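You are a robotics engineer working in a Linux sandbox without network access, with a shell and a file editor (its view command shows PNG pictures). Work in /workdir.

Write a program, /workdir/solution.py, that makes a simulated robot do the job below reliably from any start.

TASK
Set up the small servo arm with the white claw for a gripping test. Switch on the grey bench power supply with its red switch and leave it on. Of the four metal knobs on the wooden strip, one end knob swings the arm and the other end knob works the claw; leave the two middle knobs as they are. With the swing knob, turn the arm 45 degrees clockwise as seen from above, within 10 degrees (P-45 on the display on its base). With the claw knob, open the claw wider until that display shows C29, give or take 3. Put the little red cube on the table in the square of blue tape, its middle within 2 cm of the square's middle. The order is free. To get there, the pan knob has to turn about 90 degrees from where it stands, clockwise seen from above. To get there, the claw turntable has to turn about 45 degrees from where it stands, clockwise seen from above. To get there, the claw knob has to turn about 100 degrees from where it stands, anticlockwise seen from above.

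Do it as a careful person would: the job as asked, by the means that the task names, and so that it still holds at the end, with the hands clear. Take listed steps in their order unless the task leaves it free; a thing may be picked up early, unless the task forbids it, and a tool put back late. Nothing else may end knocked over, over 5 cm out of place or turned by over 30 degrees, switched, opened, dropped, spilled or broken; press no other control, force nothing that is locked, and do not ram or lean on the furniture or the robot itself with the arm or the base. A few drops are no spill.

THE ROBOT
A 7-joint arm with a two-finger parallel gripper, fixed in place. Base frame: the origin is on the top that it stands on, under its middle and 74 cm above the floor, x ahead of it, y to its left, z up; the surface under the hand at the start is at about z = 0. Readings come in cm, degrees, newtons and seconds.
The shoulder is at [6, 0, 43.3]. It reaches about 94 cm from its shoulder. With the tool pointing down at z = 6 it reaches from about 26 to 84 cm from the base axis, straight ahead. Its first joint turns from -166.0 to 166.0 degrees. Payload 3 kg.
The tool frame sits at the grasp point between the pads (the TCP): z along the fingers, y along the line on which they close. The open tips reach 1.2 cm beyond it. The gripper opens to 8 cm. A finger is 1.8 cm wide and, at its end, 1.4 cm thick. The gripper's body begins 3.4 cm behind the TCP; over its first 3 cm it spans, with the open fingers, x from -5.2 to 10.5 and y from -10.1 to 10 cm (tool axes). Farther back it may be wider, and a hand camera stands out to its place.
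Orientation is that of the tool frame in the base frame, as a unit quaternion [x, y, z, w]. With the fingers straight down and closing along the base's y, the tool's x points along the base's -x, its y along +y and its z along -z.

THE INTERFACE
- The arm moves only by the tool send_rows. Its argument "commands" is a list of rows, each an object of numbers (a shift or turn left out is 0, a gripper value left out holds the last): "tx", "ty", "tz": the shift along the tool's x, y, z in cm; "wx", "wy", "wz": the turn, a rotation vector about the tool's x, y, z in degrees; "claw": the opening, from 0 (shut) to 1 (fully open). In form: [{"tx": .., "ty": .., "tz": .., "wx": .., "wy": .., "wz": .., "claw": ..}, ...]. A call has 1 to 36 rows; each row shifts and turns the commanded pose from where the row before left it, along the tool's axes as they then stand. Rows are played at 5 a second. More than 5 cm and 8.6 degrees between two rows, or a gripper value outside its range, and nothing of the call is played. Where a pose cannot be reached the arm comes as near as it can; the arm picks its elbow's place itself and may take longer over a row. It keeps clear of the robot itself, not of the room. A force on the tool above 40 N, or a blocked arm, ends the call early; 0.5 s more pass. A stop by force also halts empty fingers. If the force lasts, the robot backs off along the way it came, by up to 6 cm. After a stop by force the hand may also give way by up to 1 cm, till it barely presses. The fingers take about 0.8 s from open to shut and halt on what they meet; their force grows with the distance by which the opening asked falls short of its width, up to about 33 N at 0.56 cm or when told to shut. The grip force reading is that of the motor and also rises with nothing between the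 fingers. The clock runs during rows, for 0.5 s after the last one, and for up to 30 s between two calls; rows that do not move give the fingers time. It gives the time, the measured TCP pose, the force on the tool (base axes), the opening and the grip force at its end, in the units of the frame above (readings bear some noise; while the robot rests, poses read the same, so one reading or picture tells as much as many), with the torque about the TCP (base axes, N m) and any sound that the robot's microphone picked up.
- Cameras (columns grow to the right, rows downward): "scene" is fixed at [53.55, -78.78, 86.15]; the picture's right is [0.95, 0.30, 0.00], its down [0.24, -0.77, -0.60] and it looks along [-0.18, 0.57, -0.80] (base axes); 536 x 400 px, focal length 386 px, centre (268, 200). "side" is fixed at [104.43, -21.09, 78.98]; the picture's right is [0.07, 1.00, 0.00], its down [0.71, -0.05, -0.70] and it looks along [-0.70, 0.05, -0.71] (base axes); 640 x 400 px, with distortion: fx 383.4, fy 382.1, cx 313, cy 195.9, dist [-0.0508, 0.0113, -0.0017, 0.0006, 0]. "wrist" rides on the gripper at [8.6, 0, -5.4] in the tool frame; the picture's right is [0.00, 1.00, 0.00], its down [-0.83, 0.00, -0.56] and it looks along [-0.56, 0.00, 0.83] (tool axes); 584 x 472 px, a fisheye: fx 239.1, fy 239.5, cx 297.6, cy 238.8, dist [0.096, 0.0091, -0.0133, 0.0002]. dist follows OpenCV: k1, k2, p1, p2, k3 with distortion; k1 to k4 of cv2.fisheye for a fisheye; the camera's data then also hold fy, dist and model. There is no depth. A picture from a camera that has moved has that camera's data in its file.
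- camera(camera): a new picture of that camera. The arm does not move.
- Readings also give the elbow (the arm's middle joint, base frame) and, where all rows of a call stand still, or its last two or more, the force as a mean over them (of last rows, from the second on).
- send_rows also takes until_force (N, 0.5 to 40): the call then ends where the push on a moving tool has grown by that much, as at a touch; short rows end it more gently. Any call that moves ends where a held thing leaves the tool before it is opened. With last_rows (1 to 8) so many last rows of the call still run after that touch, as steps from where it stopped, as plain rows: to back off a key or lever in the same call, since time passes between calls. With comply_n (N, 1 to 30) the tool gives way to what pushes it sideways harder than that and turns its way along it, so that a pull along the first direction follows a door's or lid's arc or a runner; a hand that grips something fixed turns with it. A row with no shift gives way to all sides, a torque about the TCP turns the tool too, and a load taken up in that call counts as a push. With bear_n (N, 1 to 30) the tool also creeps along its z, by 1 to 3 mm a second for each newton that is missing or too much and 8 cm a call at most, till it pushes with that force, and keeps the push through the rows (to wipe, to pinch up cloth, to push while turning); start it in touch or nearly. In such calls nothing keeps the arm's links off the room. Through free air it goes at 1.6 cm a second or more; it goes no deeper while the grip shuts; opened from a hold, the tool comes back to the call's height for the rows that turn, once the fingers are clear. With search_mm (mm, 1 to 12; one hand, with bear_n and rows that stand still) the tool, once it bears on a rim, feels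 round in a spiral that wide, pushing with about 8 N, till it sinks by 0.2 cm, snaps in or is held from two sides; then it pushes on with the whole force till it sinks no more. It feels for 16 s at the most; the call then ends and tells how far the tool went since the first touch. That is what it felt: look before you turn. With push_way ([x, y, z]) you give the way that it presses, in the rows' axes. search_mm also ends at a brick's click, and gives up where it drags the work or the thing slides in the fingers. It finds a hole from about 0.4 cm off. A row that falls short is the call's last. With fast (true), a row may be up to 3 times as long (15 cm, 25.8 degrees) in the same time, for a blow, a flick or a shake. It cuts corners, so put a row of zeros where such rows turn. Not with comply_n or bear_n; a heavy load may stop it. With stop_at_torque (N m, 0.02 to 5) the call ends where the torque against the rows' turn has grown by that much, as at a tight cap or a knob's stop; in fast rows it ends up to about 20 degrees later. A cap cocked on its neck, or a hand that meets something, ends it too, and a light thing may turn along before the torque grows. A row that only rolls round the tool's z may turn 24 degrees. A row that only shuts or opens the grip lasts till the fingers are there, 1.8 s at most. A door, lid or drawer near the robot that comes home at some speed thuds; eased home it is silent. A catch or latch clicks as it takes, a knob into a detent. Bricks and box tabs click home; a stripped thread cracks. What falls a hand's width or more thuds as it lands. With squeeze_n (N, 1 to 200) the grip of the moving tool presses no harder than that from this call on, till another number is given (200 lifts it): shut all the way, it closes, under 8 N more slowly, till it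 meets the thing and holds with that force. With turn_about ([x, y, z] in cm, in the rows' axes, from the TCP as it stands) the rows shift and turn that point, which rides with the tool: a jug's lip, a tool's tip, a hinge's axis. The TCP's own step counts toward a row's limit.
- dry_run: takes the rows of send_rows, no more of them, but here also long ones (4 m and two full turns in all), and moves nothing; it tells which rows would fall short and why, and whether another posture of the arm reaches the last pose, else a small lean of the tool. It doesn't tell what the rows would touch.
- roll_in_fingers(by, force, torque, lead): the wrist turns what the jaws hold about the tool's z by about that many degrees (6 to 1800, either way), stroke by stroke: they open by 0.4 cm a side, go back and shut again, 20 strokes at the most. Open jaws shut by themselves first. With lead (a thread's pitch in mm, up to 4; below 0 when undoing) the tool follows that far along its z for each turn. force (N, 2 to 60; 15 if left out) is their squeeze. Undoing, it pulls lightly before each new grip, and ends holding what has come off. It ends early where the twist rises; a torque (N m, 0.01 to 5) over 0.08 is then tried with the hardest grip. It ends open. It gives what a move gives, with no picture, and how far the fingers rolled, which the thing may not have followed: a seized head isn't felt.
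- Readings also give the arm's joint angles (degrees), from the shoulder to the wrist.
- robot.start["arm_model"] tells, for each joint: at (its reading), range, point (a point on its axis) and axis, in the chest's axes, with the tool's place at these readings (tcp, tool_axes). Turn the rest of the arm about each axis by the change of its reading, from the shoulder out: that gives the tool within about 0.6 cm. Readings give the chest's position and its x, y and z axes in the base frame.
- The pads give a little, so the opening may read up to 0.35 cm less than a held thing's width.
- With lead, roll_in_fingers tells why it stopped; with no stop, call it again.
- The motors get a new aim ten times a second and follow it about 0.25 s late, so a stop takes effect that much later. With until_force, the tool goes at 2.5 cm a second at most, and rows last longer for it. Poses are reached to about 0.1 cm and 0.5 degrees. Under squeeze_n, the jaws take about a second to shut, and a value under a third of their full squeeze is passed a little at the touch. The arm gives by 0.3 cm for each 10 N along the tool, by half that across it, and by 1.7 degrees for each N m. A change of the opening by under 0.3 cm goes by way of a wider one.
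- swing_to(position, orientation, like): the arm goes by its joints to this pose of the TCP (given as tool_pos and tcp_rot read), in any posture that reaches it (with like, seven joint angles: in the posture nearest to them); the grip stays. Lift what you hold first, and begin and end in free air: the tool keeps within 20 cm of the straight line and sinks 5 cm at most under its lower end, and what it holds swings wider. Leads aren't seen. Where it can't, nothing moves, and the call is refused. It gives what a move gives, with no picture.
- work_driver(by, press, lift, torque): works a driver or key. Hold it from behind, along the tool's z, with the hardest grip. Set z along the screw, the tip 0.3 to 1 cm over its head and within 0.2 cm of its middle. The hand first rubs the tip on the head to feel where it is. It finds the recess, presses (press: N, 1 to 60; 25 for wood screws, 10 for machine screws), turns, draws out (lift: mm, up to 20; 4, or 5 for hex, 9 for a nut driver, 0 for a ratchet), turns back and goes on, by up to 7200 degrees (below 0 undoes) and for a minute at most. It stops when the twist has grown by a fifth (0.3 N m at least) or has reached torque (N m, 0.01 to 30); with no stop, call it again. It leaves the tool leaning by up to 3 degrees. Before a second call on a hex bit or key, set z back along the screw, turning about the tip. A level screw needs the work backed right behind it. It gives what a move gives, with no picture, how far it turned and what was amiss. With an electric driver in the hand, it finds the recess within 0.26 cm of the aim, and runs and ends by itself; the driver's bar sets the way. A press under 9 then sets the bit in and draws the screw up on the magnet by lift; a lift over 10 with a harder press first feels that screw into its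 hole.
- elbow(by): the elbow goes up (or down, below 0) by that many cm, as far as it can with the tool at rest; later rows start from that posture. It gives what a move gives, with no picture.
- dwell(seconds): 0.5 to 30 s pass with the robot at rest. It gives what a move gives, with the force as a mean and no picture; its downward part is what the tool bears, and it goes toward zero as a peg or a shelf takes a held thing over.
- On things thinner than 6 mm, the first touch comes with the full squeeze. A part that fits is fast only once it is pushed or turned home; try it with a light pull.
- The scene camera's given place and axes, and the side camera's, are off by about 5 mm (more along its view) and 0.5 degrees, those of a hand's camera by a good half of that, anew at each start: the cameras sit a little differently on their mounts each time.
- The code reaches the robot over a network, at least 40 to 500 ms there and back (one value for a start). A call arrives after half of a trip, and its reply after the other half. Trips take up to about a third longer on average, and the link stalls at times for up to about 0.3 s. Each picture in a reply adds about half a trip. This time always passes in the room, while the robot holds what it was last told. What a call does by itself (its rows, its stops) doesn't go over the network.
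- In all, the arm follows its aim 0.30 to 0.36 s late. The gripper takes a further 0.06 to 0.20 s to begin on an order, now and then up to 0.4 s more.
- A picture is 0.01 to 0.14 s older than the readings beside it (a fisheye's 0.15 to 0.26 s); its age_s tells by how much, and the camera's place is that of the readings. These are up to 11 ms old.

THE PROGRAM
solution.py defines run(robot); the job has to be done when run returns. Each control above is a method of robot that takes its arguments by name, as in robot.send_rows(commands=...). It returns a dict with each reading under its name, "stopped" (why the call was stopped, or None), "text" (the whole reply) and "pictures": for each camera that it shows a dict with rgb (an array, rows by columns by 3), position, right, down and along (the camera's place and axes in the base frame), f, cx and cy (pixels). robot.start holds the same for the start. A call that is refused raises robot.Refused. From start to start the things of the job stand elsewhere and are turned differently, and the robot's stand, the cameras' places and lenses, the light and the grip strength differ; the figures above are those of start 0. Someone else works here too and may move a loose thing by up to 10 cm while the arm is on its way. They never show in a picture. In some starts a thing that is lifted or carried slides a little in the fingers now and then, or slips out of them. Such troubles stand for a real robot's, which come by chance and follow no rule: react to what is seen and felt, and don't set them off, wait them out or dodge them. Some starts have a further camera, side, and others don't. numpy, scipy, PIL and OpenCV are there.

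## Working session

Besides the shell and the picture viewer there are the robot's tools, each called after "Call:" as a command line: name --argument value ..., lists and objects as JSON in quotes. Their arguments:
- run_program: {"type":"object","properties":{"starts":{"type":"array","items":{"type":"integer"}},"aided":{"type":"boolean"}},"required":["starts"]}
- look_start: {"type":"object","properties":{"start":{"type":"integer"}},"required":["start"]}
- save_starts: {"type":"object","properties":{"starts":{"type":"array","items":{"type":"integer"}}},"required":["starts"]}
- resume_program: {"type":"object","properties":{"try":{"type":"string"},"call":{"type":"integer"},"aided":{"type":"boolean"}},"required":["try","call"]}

Start 0 reads:
t: 0.0
tool_pos: [50.87, -11.94, 23.79]
tcp_rot: [0.0, 1.0, 0.0, 0.0]
ft_force: [-0.2, 0.2, 0.0]
ft_torque: [0.02, 0.0, 0.01]
width: 8.02
grasp_force: 0.0
joint angles: [-62.1, 8.8, 45.7, 144.2, -12.6, 30.1, -5.9]
elbow: [16.13, -6.48, 73.73]
chest position: [-0.01, -0.01, 43.29]
chest axes: [[1.0, 0.0, 0.0], [0.0, 1.0, 0.0], [0.0, 0.0, 1.0]]
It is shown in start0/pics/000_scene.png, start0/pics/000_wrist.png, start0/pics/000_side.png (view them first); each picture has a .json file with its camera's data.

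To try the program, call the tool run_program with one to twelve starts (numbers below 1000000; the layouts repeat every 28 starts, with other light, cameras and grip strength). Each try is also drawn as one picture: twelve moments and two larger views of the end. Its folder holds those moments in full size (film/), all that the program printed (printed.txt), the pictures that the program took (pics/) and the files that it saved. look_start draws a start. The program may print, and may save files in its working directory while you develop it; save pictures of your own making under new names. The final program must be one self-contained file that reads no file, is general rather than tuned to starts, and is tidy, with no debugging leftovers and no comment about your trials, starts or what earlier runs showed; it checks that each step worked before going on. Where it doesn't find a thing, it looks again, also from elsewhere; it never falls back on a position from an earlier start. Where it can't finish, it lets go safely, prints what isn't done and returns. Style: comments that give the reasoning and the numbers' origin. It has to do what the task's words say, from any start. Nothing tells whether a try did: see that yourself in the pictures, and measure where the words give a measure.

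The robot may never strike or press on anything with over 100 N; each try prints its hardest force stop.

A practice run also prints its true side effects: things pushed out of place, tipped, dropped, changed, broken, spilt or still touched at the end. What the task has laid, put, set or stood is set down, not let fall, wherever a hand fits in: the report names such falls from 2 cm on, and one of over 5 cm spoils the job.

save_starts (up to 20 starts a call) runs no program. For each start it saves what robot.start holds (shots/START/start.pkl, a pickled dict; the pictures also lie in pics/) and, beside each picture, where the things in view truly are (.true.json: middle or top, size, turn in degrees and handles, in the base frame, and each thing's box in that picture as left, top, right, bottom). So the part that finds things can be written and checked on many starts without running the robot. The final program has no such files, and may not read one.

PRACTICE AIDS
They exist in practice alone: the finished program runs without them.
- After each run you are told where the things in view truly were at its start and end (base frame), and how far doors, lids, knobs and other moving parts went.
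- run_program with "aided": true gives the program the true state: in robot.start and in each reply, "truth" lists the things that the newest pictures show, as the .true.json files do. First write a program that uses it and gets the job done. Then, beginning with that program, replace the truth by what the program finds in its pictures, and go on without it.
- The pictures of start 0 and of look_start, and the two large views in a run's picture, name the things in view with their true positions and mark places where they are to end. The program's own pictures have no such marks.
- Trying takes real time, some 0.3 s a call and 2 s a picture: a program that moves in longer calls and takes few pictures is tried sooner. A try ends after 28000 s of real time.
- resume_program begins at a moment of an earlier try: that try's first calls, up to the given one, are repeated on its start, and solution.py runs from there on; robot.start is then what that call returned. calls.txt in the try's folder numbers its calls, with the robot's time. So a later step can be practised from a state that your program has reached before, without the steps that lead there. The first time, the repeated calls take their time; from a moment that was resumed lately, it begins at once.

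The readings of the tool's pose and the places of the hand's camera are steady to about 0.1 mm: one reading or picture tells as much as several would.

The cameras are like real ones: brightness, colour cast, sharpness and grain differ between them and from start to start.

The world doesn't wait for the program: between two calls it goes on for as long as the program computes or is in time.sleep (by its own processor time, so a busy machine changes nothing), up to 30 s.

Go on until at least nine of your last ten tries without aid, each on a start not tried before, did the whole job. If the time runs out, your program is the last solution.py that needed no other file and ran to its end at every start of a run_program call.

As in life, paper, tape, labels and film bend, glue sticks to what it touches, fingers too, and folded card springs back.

```bash
cd /workdir; ls -laR . | head -50; cat start0/pics/*.json; nproc; free -g; python3 -c "import cv2, scipy, numpy; print(cv2.__version__, scipy.__version__, numpy.__version__)"; pip list 2>/dev/null
```

```text
.:
total 16
drwxr-xr-x  4 agent agent 4096 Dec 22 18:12 .
drwxr-xr-x 22 root  root  4096 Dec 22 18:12 ..
drwxr-xr-x  2 agent agent 4096 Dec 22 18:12 pics
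drwxr-xr-x  3 agent agent 4096 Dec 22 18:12 start0

./pics:
total 8
drwxr-xr-x 2 agent agent 4096 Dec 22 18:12 .
drwxr-xr-x 4 agent agent 4096 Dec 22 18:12 ..

./start0:
total 12
drwxr-xr-x 3 agent agent 4096 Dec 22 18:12 .
drwxr-xr-x 4 agent agent 4096 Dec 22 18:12 ..
drwxr-xr-x 2 agent agent 4096 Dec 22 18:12 pics

./start0/pics:
total 960
drwxr-xr-x 2 agent agent   4096 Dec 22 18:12 .
drwxr-xr-x 3 agent agent   4096 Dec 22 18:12 ..
-rw-r--r-- 1 agent agent    195 Jan  1  1970 000_scene.json
-rw-r--r-- 1 agent agent 290493 Jan  1  1970 000_scene.png
-rw-r--r-- 1 agent agent    275 Jan  1  1970 000_side.json
-rw-r--r-- 1 agent agent 327587 Jan  1  1970 000_side.png
-rw-r--r-- 1 agent agent    267 Jan  1  1970 000_wrist.json
-rw-r--r-- 1 agent agent 343168 Jan  1  1970 000_wrist.png
{"position": [53.55, -78.78, 86.15], "right": [0.9548, 0.2971, 0.0], "down": [0.2387, -0.7671, -0.5955], "along": [-0.1769, 0.5686, -0.8034], "f": 385.8, "cx": 268.0, "cy": 200.0, "age_s": 0.039}{"position": [104.43, -21.09, 78.98], "right": [0.0703, 0.9975, 0.0], "down": [0.7121, -0.0502, -0.7002], "along": [-0.6985, 0.0492, -0.7139], "f": 383.4, "cx": 313.0, "cy": 195.9, "fy": 382.1, "dist": [-0.0508, 0.0113, -0.0017, 0.0006, 0], "model": "radial", "age_s": 0.031}{"position": [42.25, -11.92, 29.27], "right": [0.0025, 1.0, 0.0011], "down": [0.825, -0.0027, 0.5651], "along": [0.5651, -0.0005, -0.825], "f": 239.1, "cx": 297.6, "cy": 238.8, "fy": 239.5, "dist": [0.096, 0.0091, -0.0133, 0.0002], "model": "fisheye", "age_s": 0.242}2
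               total        used        free      shared  buff/cache   available
Mem:               3           0           3           0           0           3
Swap:              0           0           0
4.12.0 1.16.1 2.3.5
```

View /workdir/start0/pics/000_scene.png

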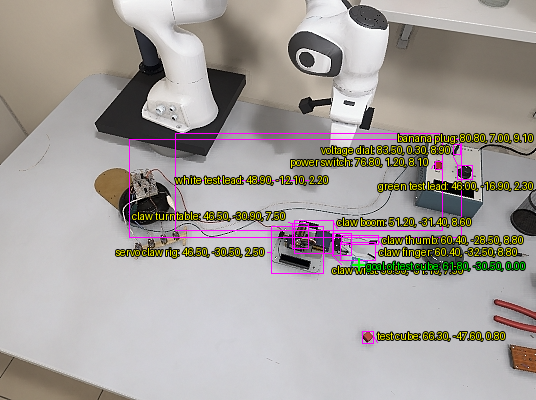

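View /workdir/start0/pics/000_wrist.png

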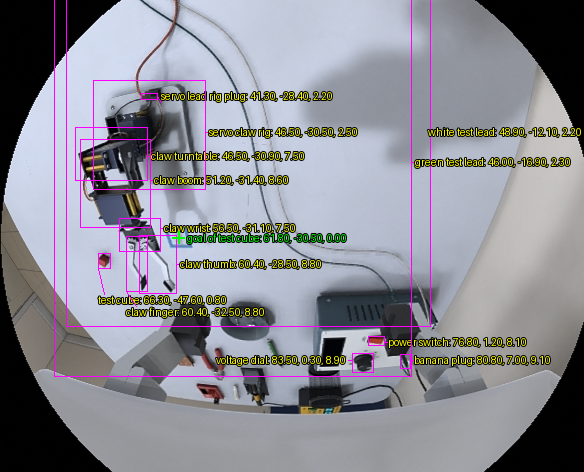

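View /workdir/start0/pics/000_side.png

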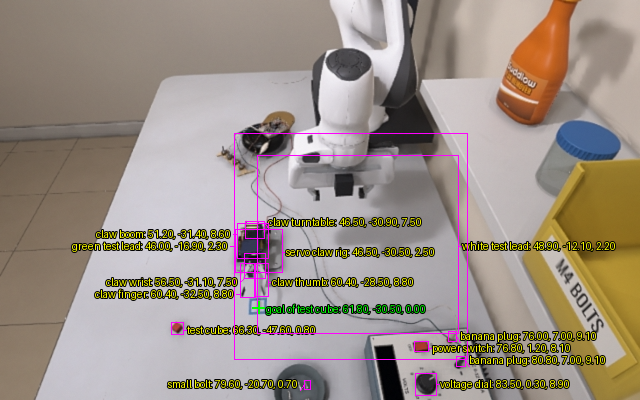

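Call:
save_starts --starts '[0,1,2,3,4,5,6,7,8,9,10,11,12,13,14,15,16,17,18,19]'

```text
shots/0: start.pkl, pics/000_scene.true.json, pics/000_wrist.true.json, pics/000_side.true.json
shots/1: start.pkl, pics/000_scene.true.json, pics/000_wrist.true.json, pics/000_side.true.json
shots/2: start.pkl, pics/000_scene.true.json, pics/000_wrist.true.json, pics/000_side.true.json
shots/3: start.pkl, pics/000_scene.true.json, pics/000_wrist.true.json, pics/000_side.true.json
shots/4: start.pkl, pics/000_scene.true.json, pics/000_wrist.true.json, pics/000_side.true.json
shots/5: start.pkl, pics/000_scene.true.json, pics/000_wrist.true.json, pics/000_side.true.json
shots/6: start.pkl, pics/000_scene.true.json, pics/000_wrist.true.json, pics/000_side.true.json
shots/7: start.pkl, pics/000_scene.true.json, pics/000_wrist.true.json, pics/000_side.true.json
shots/8: start.pkl, pics/000_scene.true.json, pics/000_wrist.true.json, pics/000_side.true.json
shots/9: start.pkl, pics/000_scene.true.json, pics/000_wrist.true.json, pics/000_side.true.json
shots/10: start.pkl, pics/000_scene.true.json, pics/000_wrist.true.json, pics/000_side.true.json
shots/11: start.pkl, pics/000_scene.true.json, pics/000_wrist.true.json, pics/000_side.true.json
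shots/12: start.pkl, pics/000_scene.true.json, pics/000_wrist.true.json, pics/000_side.true.json
shots/13: start.pkl, pics/000_scene.true.json, pics/000_wrist.true.json, pics/000_side.true.json
shots/14: start.pkl, pics/000_scene.true.json, pics/000_wrist.true.json, pics/000_side.true.json
shots/15: start.pkl, pics/000_scene.true.json, pics/000_wrist.true.json, pics/000_side.true.json
shots/16: start.pkl, pics/000_scene.true.json, pics/000_wrist.true.json, pics/000_side.true.json
shots/17: start.pkl, pics/000_scene.true.json, pics/000_wrist.true.json, pics/000_side.true.json
shots/18: start.pkl, pics/000_scene.true.json, pics/000_wrist.true.json, pics/000_side.true.json
shots/19: start.pkl, pics/000_scene.true.json, pics/000_wrist.true.json, pics/000_side.true.json
```

Call:
save_starts --starts '[20,21,22,23,24,25,26,27]'

```text
shots/20: start.pkl, pics/000_scene.true.json, pics/000_wrist.true.json, pics/000_side.true.json
shots/21: start.pkl, pics/000_scene.true.json, pics/000_wrist.true.json, pics/000_side.true.json
shots/22: start.pkl, pics/000_scene.true.json, pics/000_wrist.true.json, pics/000_side.true.json
shots/23: start.pkl, pics/000_scene.true.json, pics/000_wrist.true.json, pics/000_side.true.json
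shots/24: start.pkl, pics/000_scene.true.json, pics/000_wrist.true.json, pics/000_side.true.json
shots/25: start.pkl, pics/000_scene.true.json, pics/000_wrist.true.json, pics/000_side.true.json
shots/26: start.pkl, pics/000_scene.true.json, pics/000_wrist.true.json, pics/000_side.true.json
shots/27: start.pkl, pics/000_scene.true.json, pics/000_wrist.true.json, pics/000_side.true.json
```

```bash
cd /workdir; ls -la shots/0 shots/0/pics; cat shots/0/pics/*.true.json; python3 -c "
import pickle
d=pickle.load(open('shots/0/start.pkl','rb'))
for k,v in d.items():
    if k!='pictures': print(k,':',v)
for k,v in d['pictures'].items():
    print(k,{a:(b if a!='rgb' else b.shape) for a,b in v.items()})
"
```

```text
shots/0:
total 2204
drwxr-xr-x  3 agent agent    4096 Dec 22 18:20 .
drwxr-xr-x 30 agent agent    4096 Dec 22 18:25 ..
drwxr-xr-x  2 agent agent    4096 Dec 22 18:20 pics
-rw-r--r--  1 agent agent 2241389 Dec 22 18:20 start.pkl

shots/0/pics:
total 944
drwxr-xr-x 2 agent agent   4096 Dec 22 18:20 .
drwxr-xr-x 3 agent agent   4096 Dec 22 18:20 ..
-rw-r--r-- 1 agent agent    195 Jan  1  1970 000_scene.json
-rw-r--r-- 1 agent agent 280888 Jan  1  1970 000_scene.png
-rw-r--r-- 1 agent agent   2773 Jan  1  1970 000_scene.true.json
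-rw-r--r-- 1 agent agent    275 Jan  1  1970 000_side.json
-rw-r--r-- 1 agent agent 315590 Jan  1  1970 000_side.png
-rw-r--r-- 1 agent agent   2831 Jan  1  1970 000_side.true.json
-rw-r--r-- 1 agent agent    267 Jan  1  1970 000_wrist.json
-rw-r--r-- 1 agent agent 331143 Jan  1  1970 000_wrist.png
-rw-r--r-- 1 agent agent   2793 Jan  1  1970 000_wrist.true.json
{"time_s": 0.0, "things": [{"name": "power switch", "centre": [76.8, 1.2, 8.1], "moves": "turns", "axis": [-1.0, 0.0, 0.0], "pivot": [76.8, 1.2, 8.0], "now": -12.0, "shut_open": [-12.0, 12.0], "box": [435, 161, 442, 169]}, {"name": "claw turntable", "centre": [46.5, -30.9, 7.5], "moves": "turns", "axis": [0.0, 0.0, 1.0], "pivot": [46.5, -30.5, 5.0], "now": -0.0, "shut_open": [-75.0, 75.0], "box": [292, 223, 308, 248]}, {"name": "test cube", "centre": [66.3, -47.6, 0.8], "size": [1.6, 1.6, 1.6], "yaw": -35.0, "tilt": 0, "foot_top_z": [0.0, 1.6], "box": [362, 331, 373, 343]}, {"name": "taped square", "top": [61.8, -30.5, 0.0], "size": [2.4, 2.4], "yaw": 0.0}, {"name": "white test lead", "centre": [48.9, -12.1, 2.2], "corners": [[76.1, 7.0, 12.3], [13.1, -30.9, 4.0], [13.6, -31.2, 3.6], [76.1, 7.0, 12.3]], "top_z": 13.8, "box": [175, 133, 442, 230]}, {"name": "green test lead", "centre": [46.0, -16.9, 2.3], "corners": [[80.9, 7.0, 12.3], [4.4, -38.4, 5.7], [4.7, -38.9, 5.5], [80.9, 7.0, 12.3]], "top_z": 13.8, "box": [129, 139, 461, 237]}, {"name": "claw thumb", "centre": [60.4, -28.5, 8.8], "moves": "turns", "axis": [0.0, 0.0, 1.0], "pivot": [57.1, -29.5, 8.6], "now": 17.5, "shut_open": [0.0, 35.0], "box": [341, 235, 378, 244]}, {"name": "claw boom", "centre": [51.2, -31.4, 8.6], "moves": "turns", "axis": [0.0, -1.0, 0.0], "pivot": [46.5, -30.5, 8.6], "now": -0.0, "shut_open": [-25.0, 50.0], "box": [294, 220, 333, 253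]}, {"name": "claw wrist", "centre": [56.5, -31.1, 7.5], "moves": "turns", "axis": [1.0, 0.0, 0.0], "pivot": [46.5, -30.5, 8.6], "now": 0.0, "shut_open": [-75.0, 75.0], "box": [332, 233, 351, 255]}, {"name": "claw finger", "centre": [60.4, -32.5, 8.8], "moves": "turns", "axis": [0.0, 0.0, -1.0], "pivot": [57.1, -31.5, 8.6], "now": 17.5, "shut_open": [0.0, 35.0], "box": [340, 242, 375, 260]}, {"name": "servo lead rig plug", "centre": [41.3, -28.4, 2.2], "size": [0.3, 1.2, 1.2], "yaw": 0.0, "tilt": 0, "foot_top_z": [1.6, 2.8]}, {"name": "servo claw rig", "centre": [46.5, -30.5, 2.5], "size": [12.0, 11.0, 4.9], "yaw": 0.0, "tilt": 0, "foot_top_z": [0.0, 4.9], "box": [271, 226, 323, 273]}, {"name": "banana plug", "centre": [76.0, 7.0, 9.1], "size": [0.9, 0.9, 4.4], "yaw": 0.0, "tilt": 0, "foot_top_z": [6.9, 11.3]}, {"name": "voltage dial", "centre": [83.5, 0.3, 8.9], "handles": [[83.5, 0.3, 9.1]], "moves": "turns", "axis": [0.0, 0.0, -1.0], "pivot": [83.5, 0.3, 7.8], "now": 112.5, "shut_open": [0.0, 270.0], "box": [457, 165, 472, 179]}, {"name": "small bolt", "centre": [79.6, -20.7, 0.7], "size": [1.7, 0.8, 0.7], "yaw": 24.0, "tilt": 0, "foot_top_z": [0.4, 1.1]}, {"name": "banana plug", "centre": [80.8, 7.0, 9.1], "size": [0.9, 0.9, 4.4], "yaw": 0.0, "tilt": 0, "foot_top_z": [6.9, 11.3], "box": [453, 144, 460, 154]}]}{"time_s": 0.0, "things": [{"name": "power switch", "centre": [76.8, 1.2, 8.1], "moves": "turns", "axis": [-1.0, 0.0, 0.0], "pivot": [76.8, 1.2, 8.0], "now": -12.0, "shut_open": [-12.0, 12.0], "box": [414, 341, 428, 351]}, {"name": "claw turntable", "centre": [46.5, -30.9, 7.5], "moves": "turns", "axis": [0.0, 0.0, 1.0], "pivot": [46.5, -30.5, 5.0], "now": -0.0, "shut_open": [-75.0, 75.0], "box": [245, 221, 264, 238]}, {"name": "test cube", "centre": [66.3, -47.6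, 0.8], "size": [1.6, 1.6, 1.6], "yaw": -35.0, "tilt": 0, "foot_top_z": [0.0, 1.6], "box": [171, 322, 183, 334]}, {"name": "taped square", "top": [61.8, -30.5, 0.0], "size": [2.4, 2.4], "yaw": 0.0}, {"name": "white test lead", "centre": [48.9, -12.1, 2.2], "corners": [[76.1, 7.0, 12.3], [13.1, -30.9, 4.0], [13.6, -31.2, 3.6], [76.1, 7.0, 12.3]], "top_z": 13.8, "box": [257, 155, 458, 333]}, {"name": "green test lead", "centre": [46.0, -16.9, 2.3], "corners": [[80.9, 7.0, 12.3], [4.4, -38.4, 5.7], [4.7, -38.9, 5.5], [80.9, 7.0, 12.3]], "top_z": 13.8, "box": [234, 133, 467, 359]}, {"name": "claw thumb", "centre": [60.4, -28.5, 8.8], "moves": "turns", "axis": [0.0, 0.0, 1.0], "pivot": [57.1, -29.5, 8.6], "now": 17.5, "shut_open": [0.0, 35.0], "box": [254, 263, 268, 296]}, {"name": "claw boom", "centre": [51.2, -31.4, 8.6], "moves": "turns", "axis": [0.0, -1.0, 0.0], "pivot": [46.5, -30.5, 8.6], "now": -0.0, "shut_open": [-25.0, 50.0], "box": [237, 223, 268, 258]}, {"name": "claw wrist", "centre": [56.5, -31.1, 7.5], "moves": "turns", "axis": [1.0, 0.0, 0.0], "pivot": [46.5, -30.5, 8.6], "now": 0.0, "shut_open": [-75.0, 75.0], "box": [244, 253, 265, 278]}, {"name": "claw finger", "centre": [60.4, -32.5, 8.8], "moves": "turns", "axis": [0.0, 0.0, -1.0], "pivot": [57.1, -31.5, 8.6], "now": 17.5, "shut_open": [0.0, 35.0], "box": [240, 263, 255, 297]}, {"name": "servo lead rig plug", "centre": [41.3, -28.4, 2.2], "size": [0.3, 1.2, 1.2], "yaw": 0.0, "tilt": 0, "foot_top_z": [1.6, 2.8]}, {"name": "servo claw rig", "centre": [46.5, -30.5, 2.5], "size": [12.0, 11.0, 4.9], "yaw": 0.0, "tilt": 0, "foot_top_z": [0.0, 4.9], "box": [235, 229, 282, 272]}, {"name": "banana plug", "centre": [76.0, 7.0, 9.1], "size": [0.9, 0.9, 4.4], "yaw": 0.0, "tilt": 0, "foot_top_z": [6.9, 11.3], "box": [448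, 331, 456, 341]}, {"name": "voltage dial", "centre": [83.5, 0.3, 8.9], "handles": [[83.5, 0.3, 9.1]], "moves": "turns", "axis": [0.0, 0.0, -1.0], "pivot": [83.5, 0.3, 7.8], "now": 112.5, "shut_open": [0.0, 270.0], "box": [415, 373, 436, 395]}, {"name": "small bolt", "centre": [79.6, -20.7, 0.7], "size": [1.7, 0.8, 0.7], "yaw": 24.0, "tilt": 0, "foot_top_z": [0.4, 1.1], "box": [304, 380, 310, 389]}, {"name": "banana plug", "centre": [80.8, 7.0, 9.1], "size": [0.9, 0.9, 4.4], "yaw": 0.0, "tilt": 0, "foot_top_z": [6.9, 11.3], "box": [456, 356, 465, 366]}]}{"time_s": 0.0, "things": [{"name": "power switch", "centre": [76.8, 1.2, 8.1], "moves": "turns", "axis": [-1.0, 0.0, 0.0], "pivot": [76.8, 1.2, 8.0], "now": -12.0, "shut_open": [-12.0, 12.0], "box": [368, 336, 384, 345]}, {"name": "claw turntable", "centre": [46.5, -30.9, 7.5], "moves": "turns", "axis": [0.0, 0.0, 1.0], "pivot": [46.5, -30.5, 5.0], "now": -0.0, "shut_open": [-75.0, 75.0], "box": [75, 127, 147, 180]}, {"name": "test cube", "centre": [66.3, -47.6, 0.8], "size": [1.6, 1.6, 1.6], "yaw": -35.0, "tilt": 0, "foot_top_z": [0.0, 1.6], "box": [98, 253, 110, 268]}, {"name": "taped square", "top": [61.8, -30.5, 0.0], "size": [2.4, 2.4], "yaw": 0.0}, {"name": "white test lead", "centre": [48.9, -12.1, 2.2], "corners": [[76.1, 7.0, 12.3], [13.1, -30.9, 4.0], [13.6, -31.2, 3.6], [76.1, 7.0, 12.3]], "top_z": 13.8, "box": [66, -56, 430, 326]}, {"name": "green test lead", "centre": [46.0, -16.9, 2.3], "corners": [[80.9, 7.0, 12.3], [4.4, -38.4, 5.7], [4.7, -38.9, 5.5], [80.9, 7.0, 12.3]], "top_z": 13.8, "box": [54, -57, 411, 376]}, {"name": "claw thumb", "centre": [60.4, -28.5, 8.8], "moves": "turns", "axis": [0.0, 0.0, 1.0], "pivot": [57.1, -29.5, 8.6], "now": 17.5, "shut_open": [0.0, 35.0], "box": [139, 235, 176, 293]},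 {"name": "claw boom", "centre": [51.2, -31.4, 8.6], "moves": "turns", "axis": [0.0, -1.0, 0.0], "pivot": [46.5, -30.5, 8.6], "now": -0.0, "shut_open": [-25.0, 50.0], "box": [80, 139, 150, 227]}, {"name": "claw wrist", "centre": [56.5, -31.1, 7.5], "moves": "turns", "axis": [1.0, 0.0, 0.0], "pivot": [46.5, -30.5, 8.6], "now": 0.0, "shut_open": [-75.0, 75.0], "box": [119, 218, 160, 251]}, {"name": "claw finger", "centre": [60.4, -32.5, 8.8], "moves": "turns", "axis": [0.0, 0.0, -1.0], "pivot": [57.1, -31.5, 8.6], "now": 17.5, "shut_open": [0.0, 35.0], "box": [126, 236, 147, 291]}, {"name": "servo lead rig plug", "centre": [41.3, -28.4, 2.2], "size": [0.3, 1.2, 1.2], "yaw": 0.0, "tilt": 0, "foot_top_z": [1.6, 2.8], "box": [141, 93, 157, 99]}, {"name": "servo claw rig", "centre": [46.5, -30.5, 2.5], "size": [12.0, 11.0, 4.9], "yaw": 0.0, "tilt": 0, "foot_top_z": [0.0, 4.9], "box": [93, 80, 205, 189]}, {"name": "banana plug", "centre": [76.0, 7.0, 9.1], "size": [0.9, 0.9, 4.4], "yaw": 0.0, "tilt": 0, "foot_top_z": [6.9, 11.3]}, {"name": "voltage dial", "centre": [83.5, 0.3, 8.9], "handles": [[83.5, 0.3, 9.1]], "moves": "turns", "axis": [0.0, 0.0, -1.0], "pivot": [83.5, 0.3, 7.8], "now": 112.5, "shut_open": [0.0, 270.0], "box": [352, 353, 373, 372]}, {"name": "small bolt", "centre": [79.6, -20.7, 0.7], "size": [1.7, 0.8, 0.7], "yaw": 24.0, "tilt": 0, "foot_top_z": [0.4, 1.1]}, {"name": "banana plug", "centre": [80.8, 7.0, 9.1], "size": [0.9, 0.9, 4.4], "yaw": 0.0, "tilt": 0, "foot_top_z": [6.9, 11.3], "box": [400, 354, 410, 368]}]}stopped : None
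text : t: 0.0
tool_pos: [50.87, -11.94, 23.79]
tcp_rot: [0.0, 1.0, 0.0, 0.0]
ft_force: [-0.2, 0.2, 0.0]
ft_torque: [0.02, 0.0, 0.01]
width: 8.02
grasp_force: 0.0
joint angles: [-62.1, 8.8, 45.7, 144.2, -12.6, 30.1, -5.9]
elbow: [16.13, -6.48, 73.73]
chest position: [-0.01, -0.01, 43.29]
chest axes: [[1.0, 0.0, 0.0], [0.0, 1.0, 0.0], [0.0, 0.0, 1.0]]
t : 0.0
tool_pos : [50.87, -11.94, 23.79]
tcp_rot : [0.0, 1.0, 0.0, 0.0]
ft_force : [-0.2, 0.2, 0.0]
ft_torque : [0.02, 0.0, 0.01]
width : 8.02
grasp_force : 0.0
joint angles : [-62.1, 8.8, 45.7, 144.2, -12.6, 30.1, -5.9]
elbow : [16.13, -6.48, 73.73]
chest position : [-0.01, -0.01, 43.29]
chest axes : [[1.0, 0.0, 0.0], [0.0, 1.0, 0.0], [0.0, 0.0, 1.0]]
arm_model : {'at': [-62.14, 8.84, 45.68, 144.23, -12.59, 30.13, -5.88], 'range': [[-164.0, 164.0], [-99.0, 99.0], [-164.0, 164.0], [6.0, 174.0], [-164.0, 164.0], [-33.0, 179.0], [-209.0, 119.0]], 'point': [[6.0, 0.0, 0.0], [6.0, 0.0, 0.0], [8.27, -4.3, 31.23], [16.15, -6.57, 30.34], [42.09, -11.03, 1.19], [42.09, -11.03, 1.19], [50.85, -11.93, -9.5]], 'axis': [[0.0, 0.0, 1.0], [0.8841, 0.4673, 0.0], [0.0718, -0.1359, 0.9881], [0.2873, 0.9515, 0.11], [0.5, -0.051, -0.8645], [0.1022, 0.9948, 0.0004], [0.0009, 0.0003, -1.0]], 'slides': [False, False, False, False, False, False, False], 'tcp': [50.86, -11.93, -19.5], 'tool_axes': [[-1.0, -0.0002, -0.0009], [-0.0002, 1.0, 0.0003], [0.0009, 0.0003, -1.0]]}
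scene {'position': array([ 53.55, -78.78,  86.15]), 'right': array([0.9548, 0.2971, 0.    ]), 'down': array([ 0.2387, -0.7671, -0.5955]), 'along': array([-0.1769,  0.5686, -0.8034]), 'f': 385.8, 'cx': 268.0, 'cy': 200.0, 'age_s': 0.039, 'rgb': (400, 536, 3)}
wrist {'position': array([ 42.25, -11.92,  29.27]), 'right': array([0.0025, 1.    , 0.0011]), 'down': array([ 0.825 , -0.0027,  0.5651]), 'along': array([ 5.651e-01, -5.000e-04, -8.250e-01]), 'f': 239.1, 'cx': 297.6, 'cy': 238.8, 'fy': 239.5, 'dist': array([ 0.096 ,  0.0091, -0.0133,  0.0002]), 'model': 'fisheye', 'age_s': 0.242, 'rgb': (472, 584, 3)}
side {'position': array([104.43, -21.09,  78.98]), 'right': array([0.0703, 0.9975, 0.    ]), 'down': array([ 0.7121, -0.0502, -0.7002]), 'along': array([-0.6985,  0.0492, -0.7139]), 'f': 383.4, 'cx': 313.0, 'cy': 195.9, 'fy': 382.1, 'dist': array([-0.0508,  0.0113, -0.0017,  0.0006,  0.    ]), 'model': 'radial', 'age_s': 0.031, 'rgb': (400, 640, 3)}
```

```bash
cd /workdir; mkdir -p v; cat > mont.py <<'EOF'
import sys, cv2, numpy as np
def mont(files, cols, out, scale=1.0, labels=None):
    ims=[cv2.imread(f) if isinstance(f,str) else f for f in files]
    h=max(i.shape[0] for i in ims); w=max(i.shape[1] for i in ims)
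    rows=(len(ims)+cols-1)//cols
    M=np.zeros((rows*h,cols*w,3),np.uint8)
    for k,i in enumerate(ims):
        i=i.copy()
        if i.ndim==2: i=cv2.cvtColor(i,cv2.COLOR_GRAY2BGR)
        if labels: cv2.putText(i,str(labels[k]),(4,18),0,0.6,(0,255,255),2)
        M[k//cols*h:k//cols*h+i.shape[0],k%cols*w:k%cols*w+i.shape[1]]=i
    if scale!=1: M=cv2.resize(M,None,fx=scale,fy=scale,interpolation=cv2.INTER_AREA if scale<1 else cv2.INTER_CUBIC)
    cv2.imwrite(out,M)
EOF
python3 -c "
from mont import *
mont([f'shots/{i}/pics/000_scene.png' for i in range(12)],3,'v/a.png',1,list(range(12)))
mont([f'shots/{i}/pics/000_scene.png' for i in range(12,24)],3,'v/b.png',1,list(range(12,24)))
cv2.imwrite('v/c.png',cv2.resize(cv2.imread('shots/0/pics/000_scene.png'),None,fx=3,fy=3,interpolation=cv2.INTER_CUBIC))
"; ls shots/*/pics/*side.png | wc -l
```

```text
28
```

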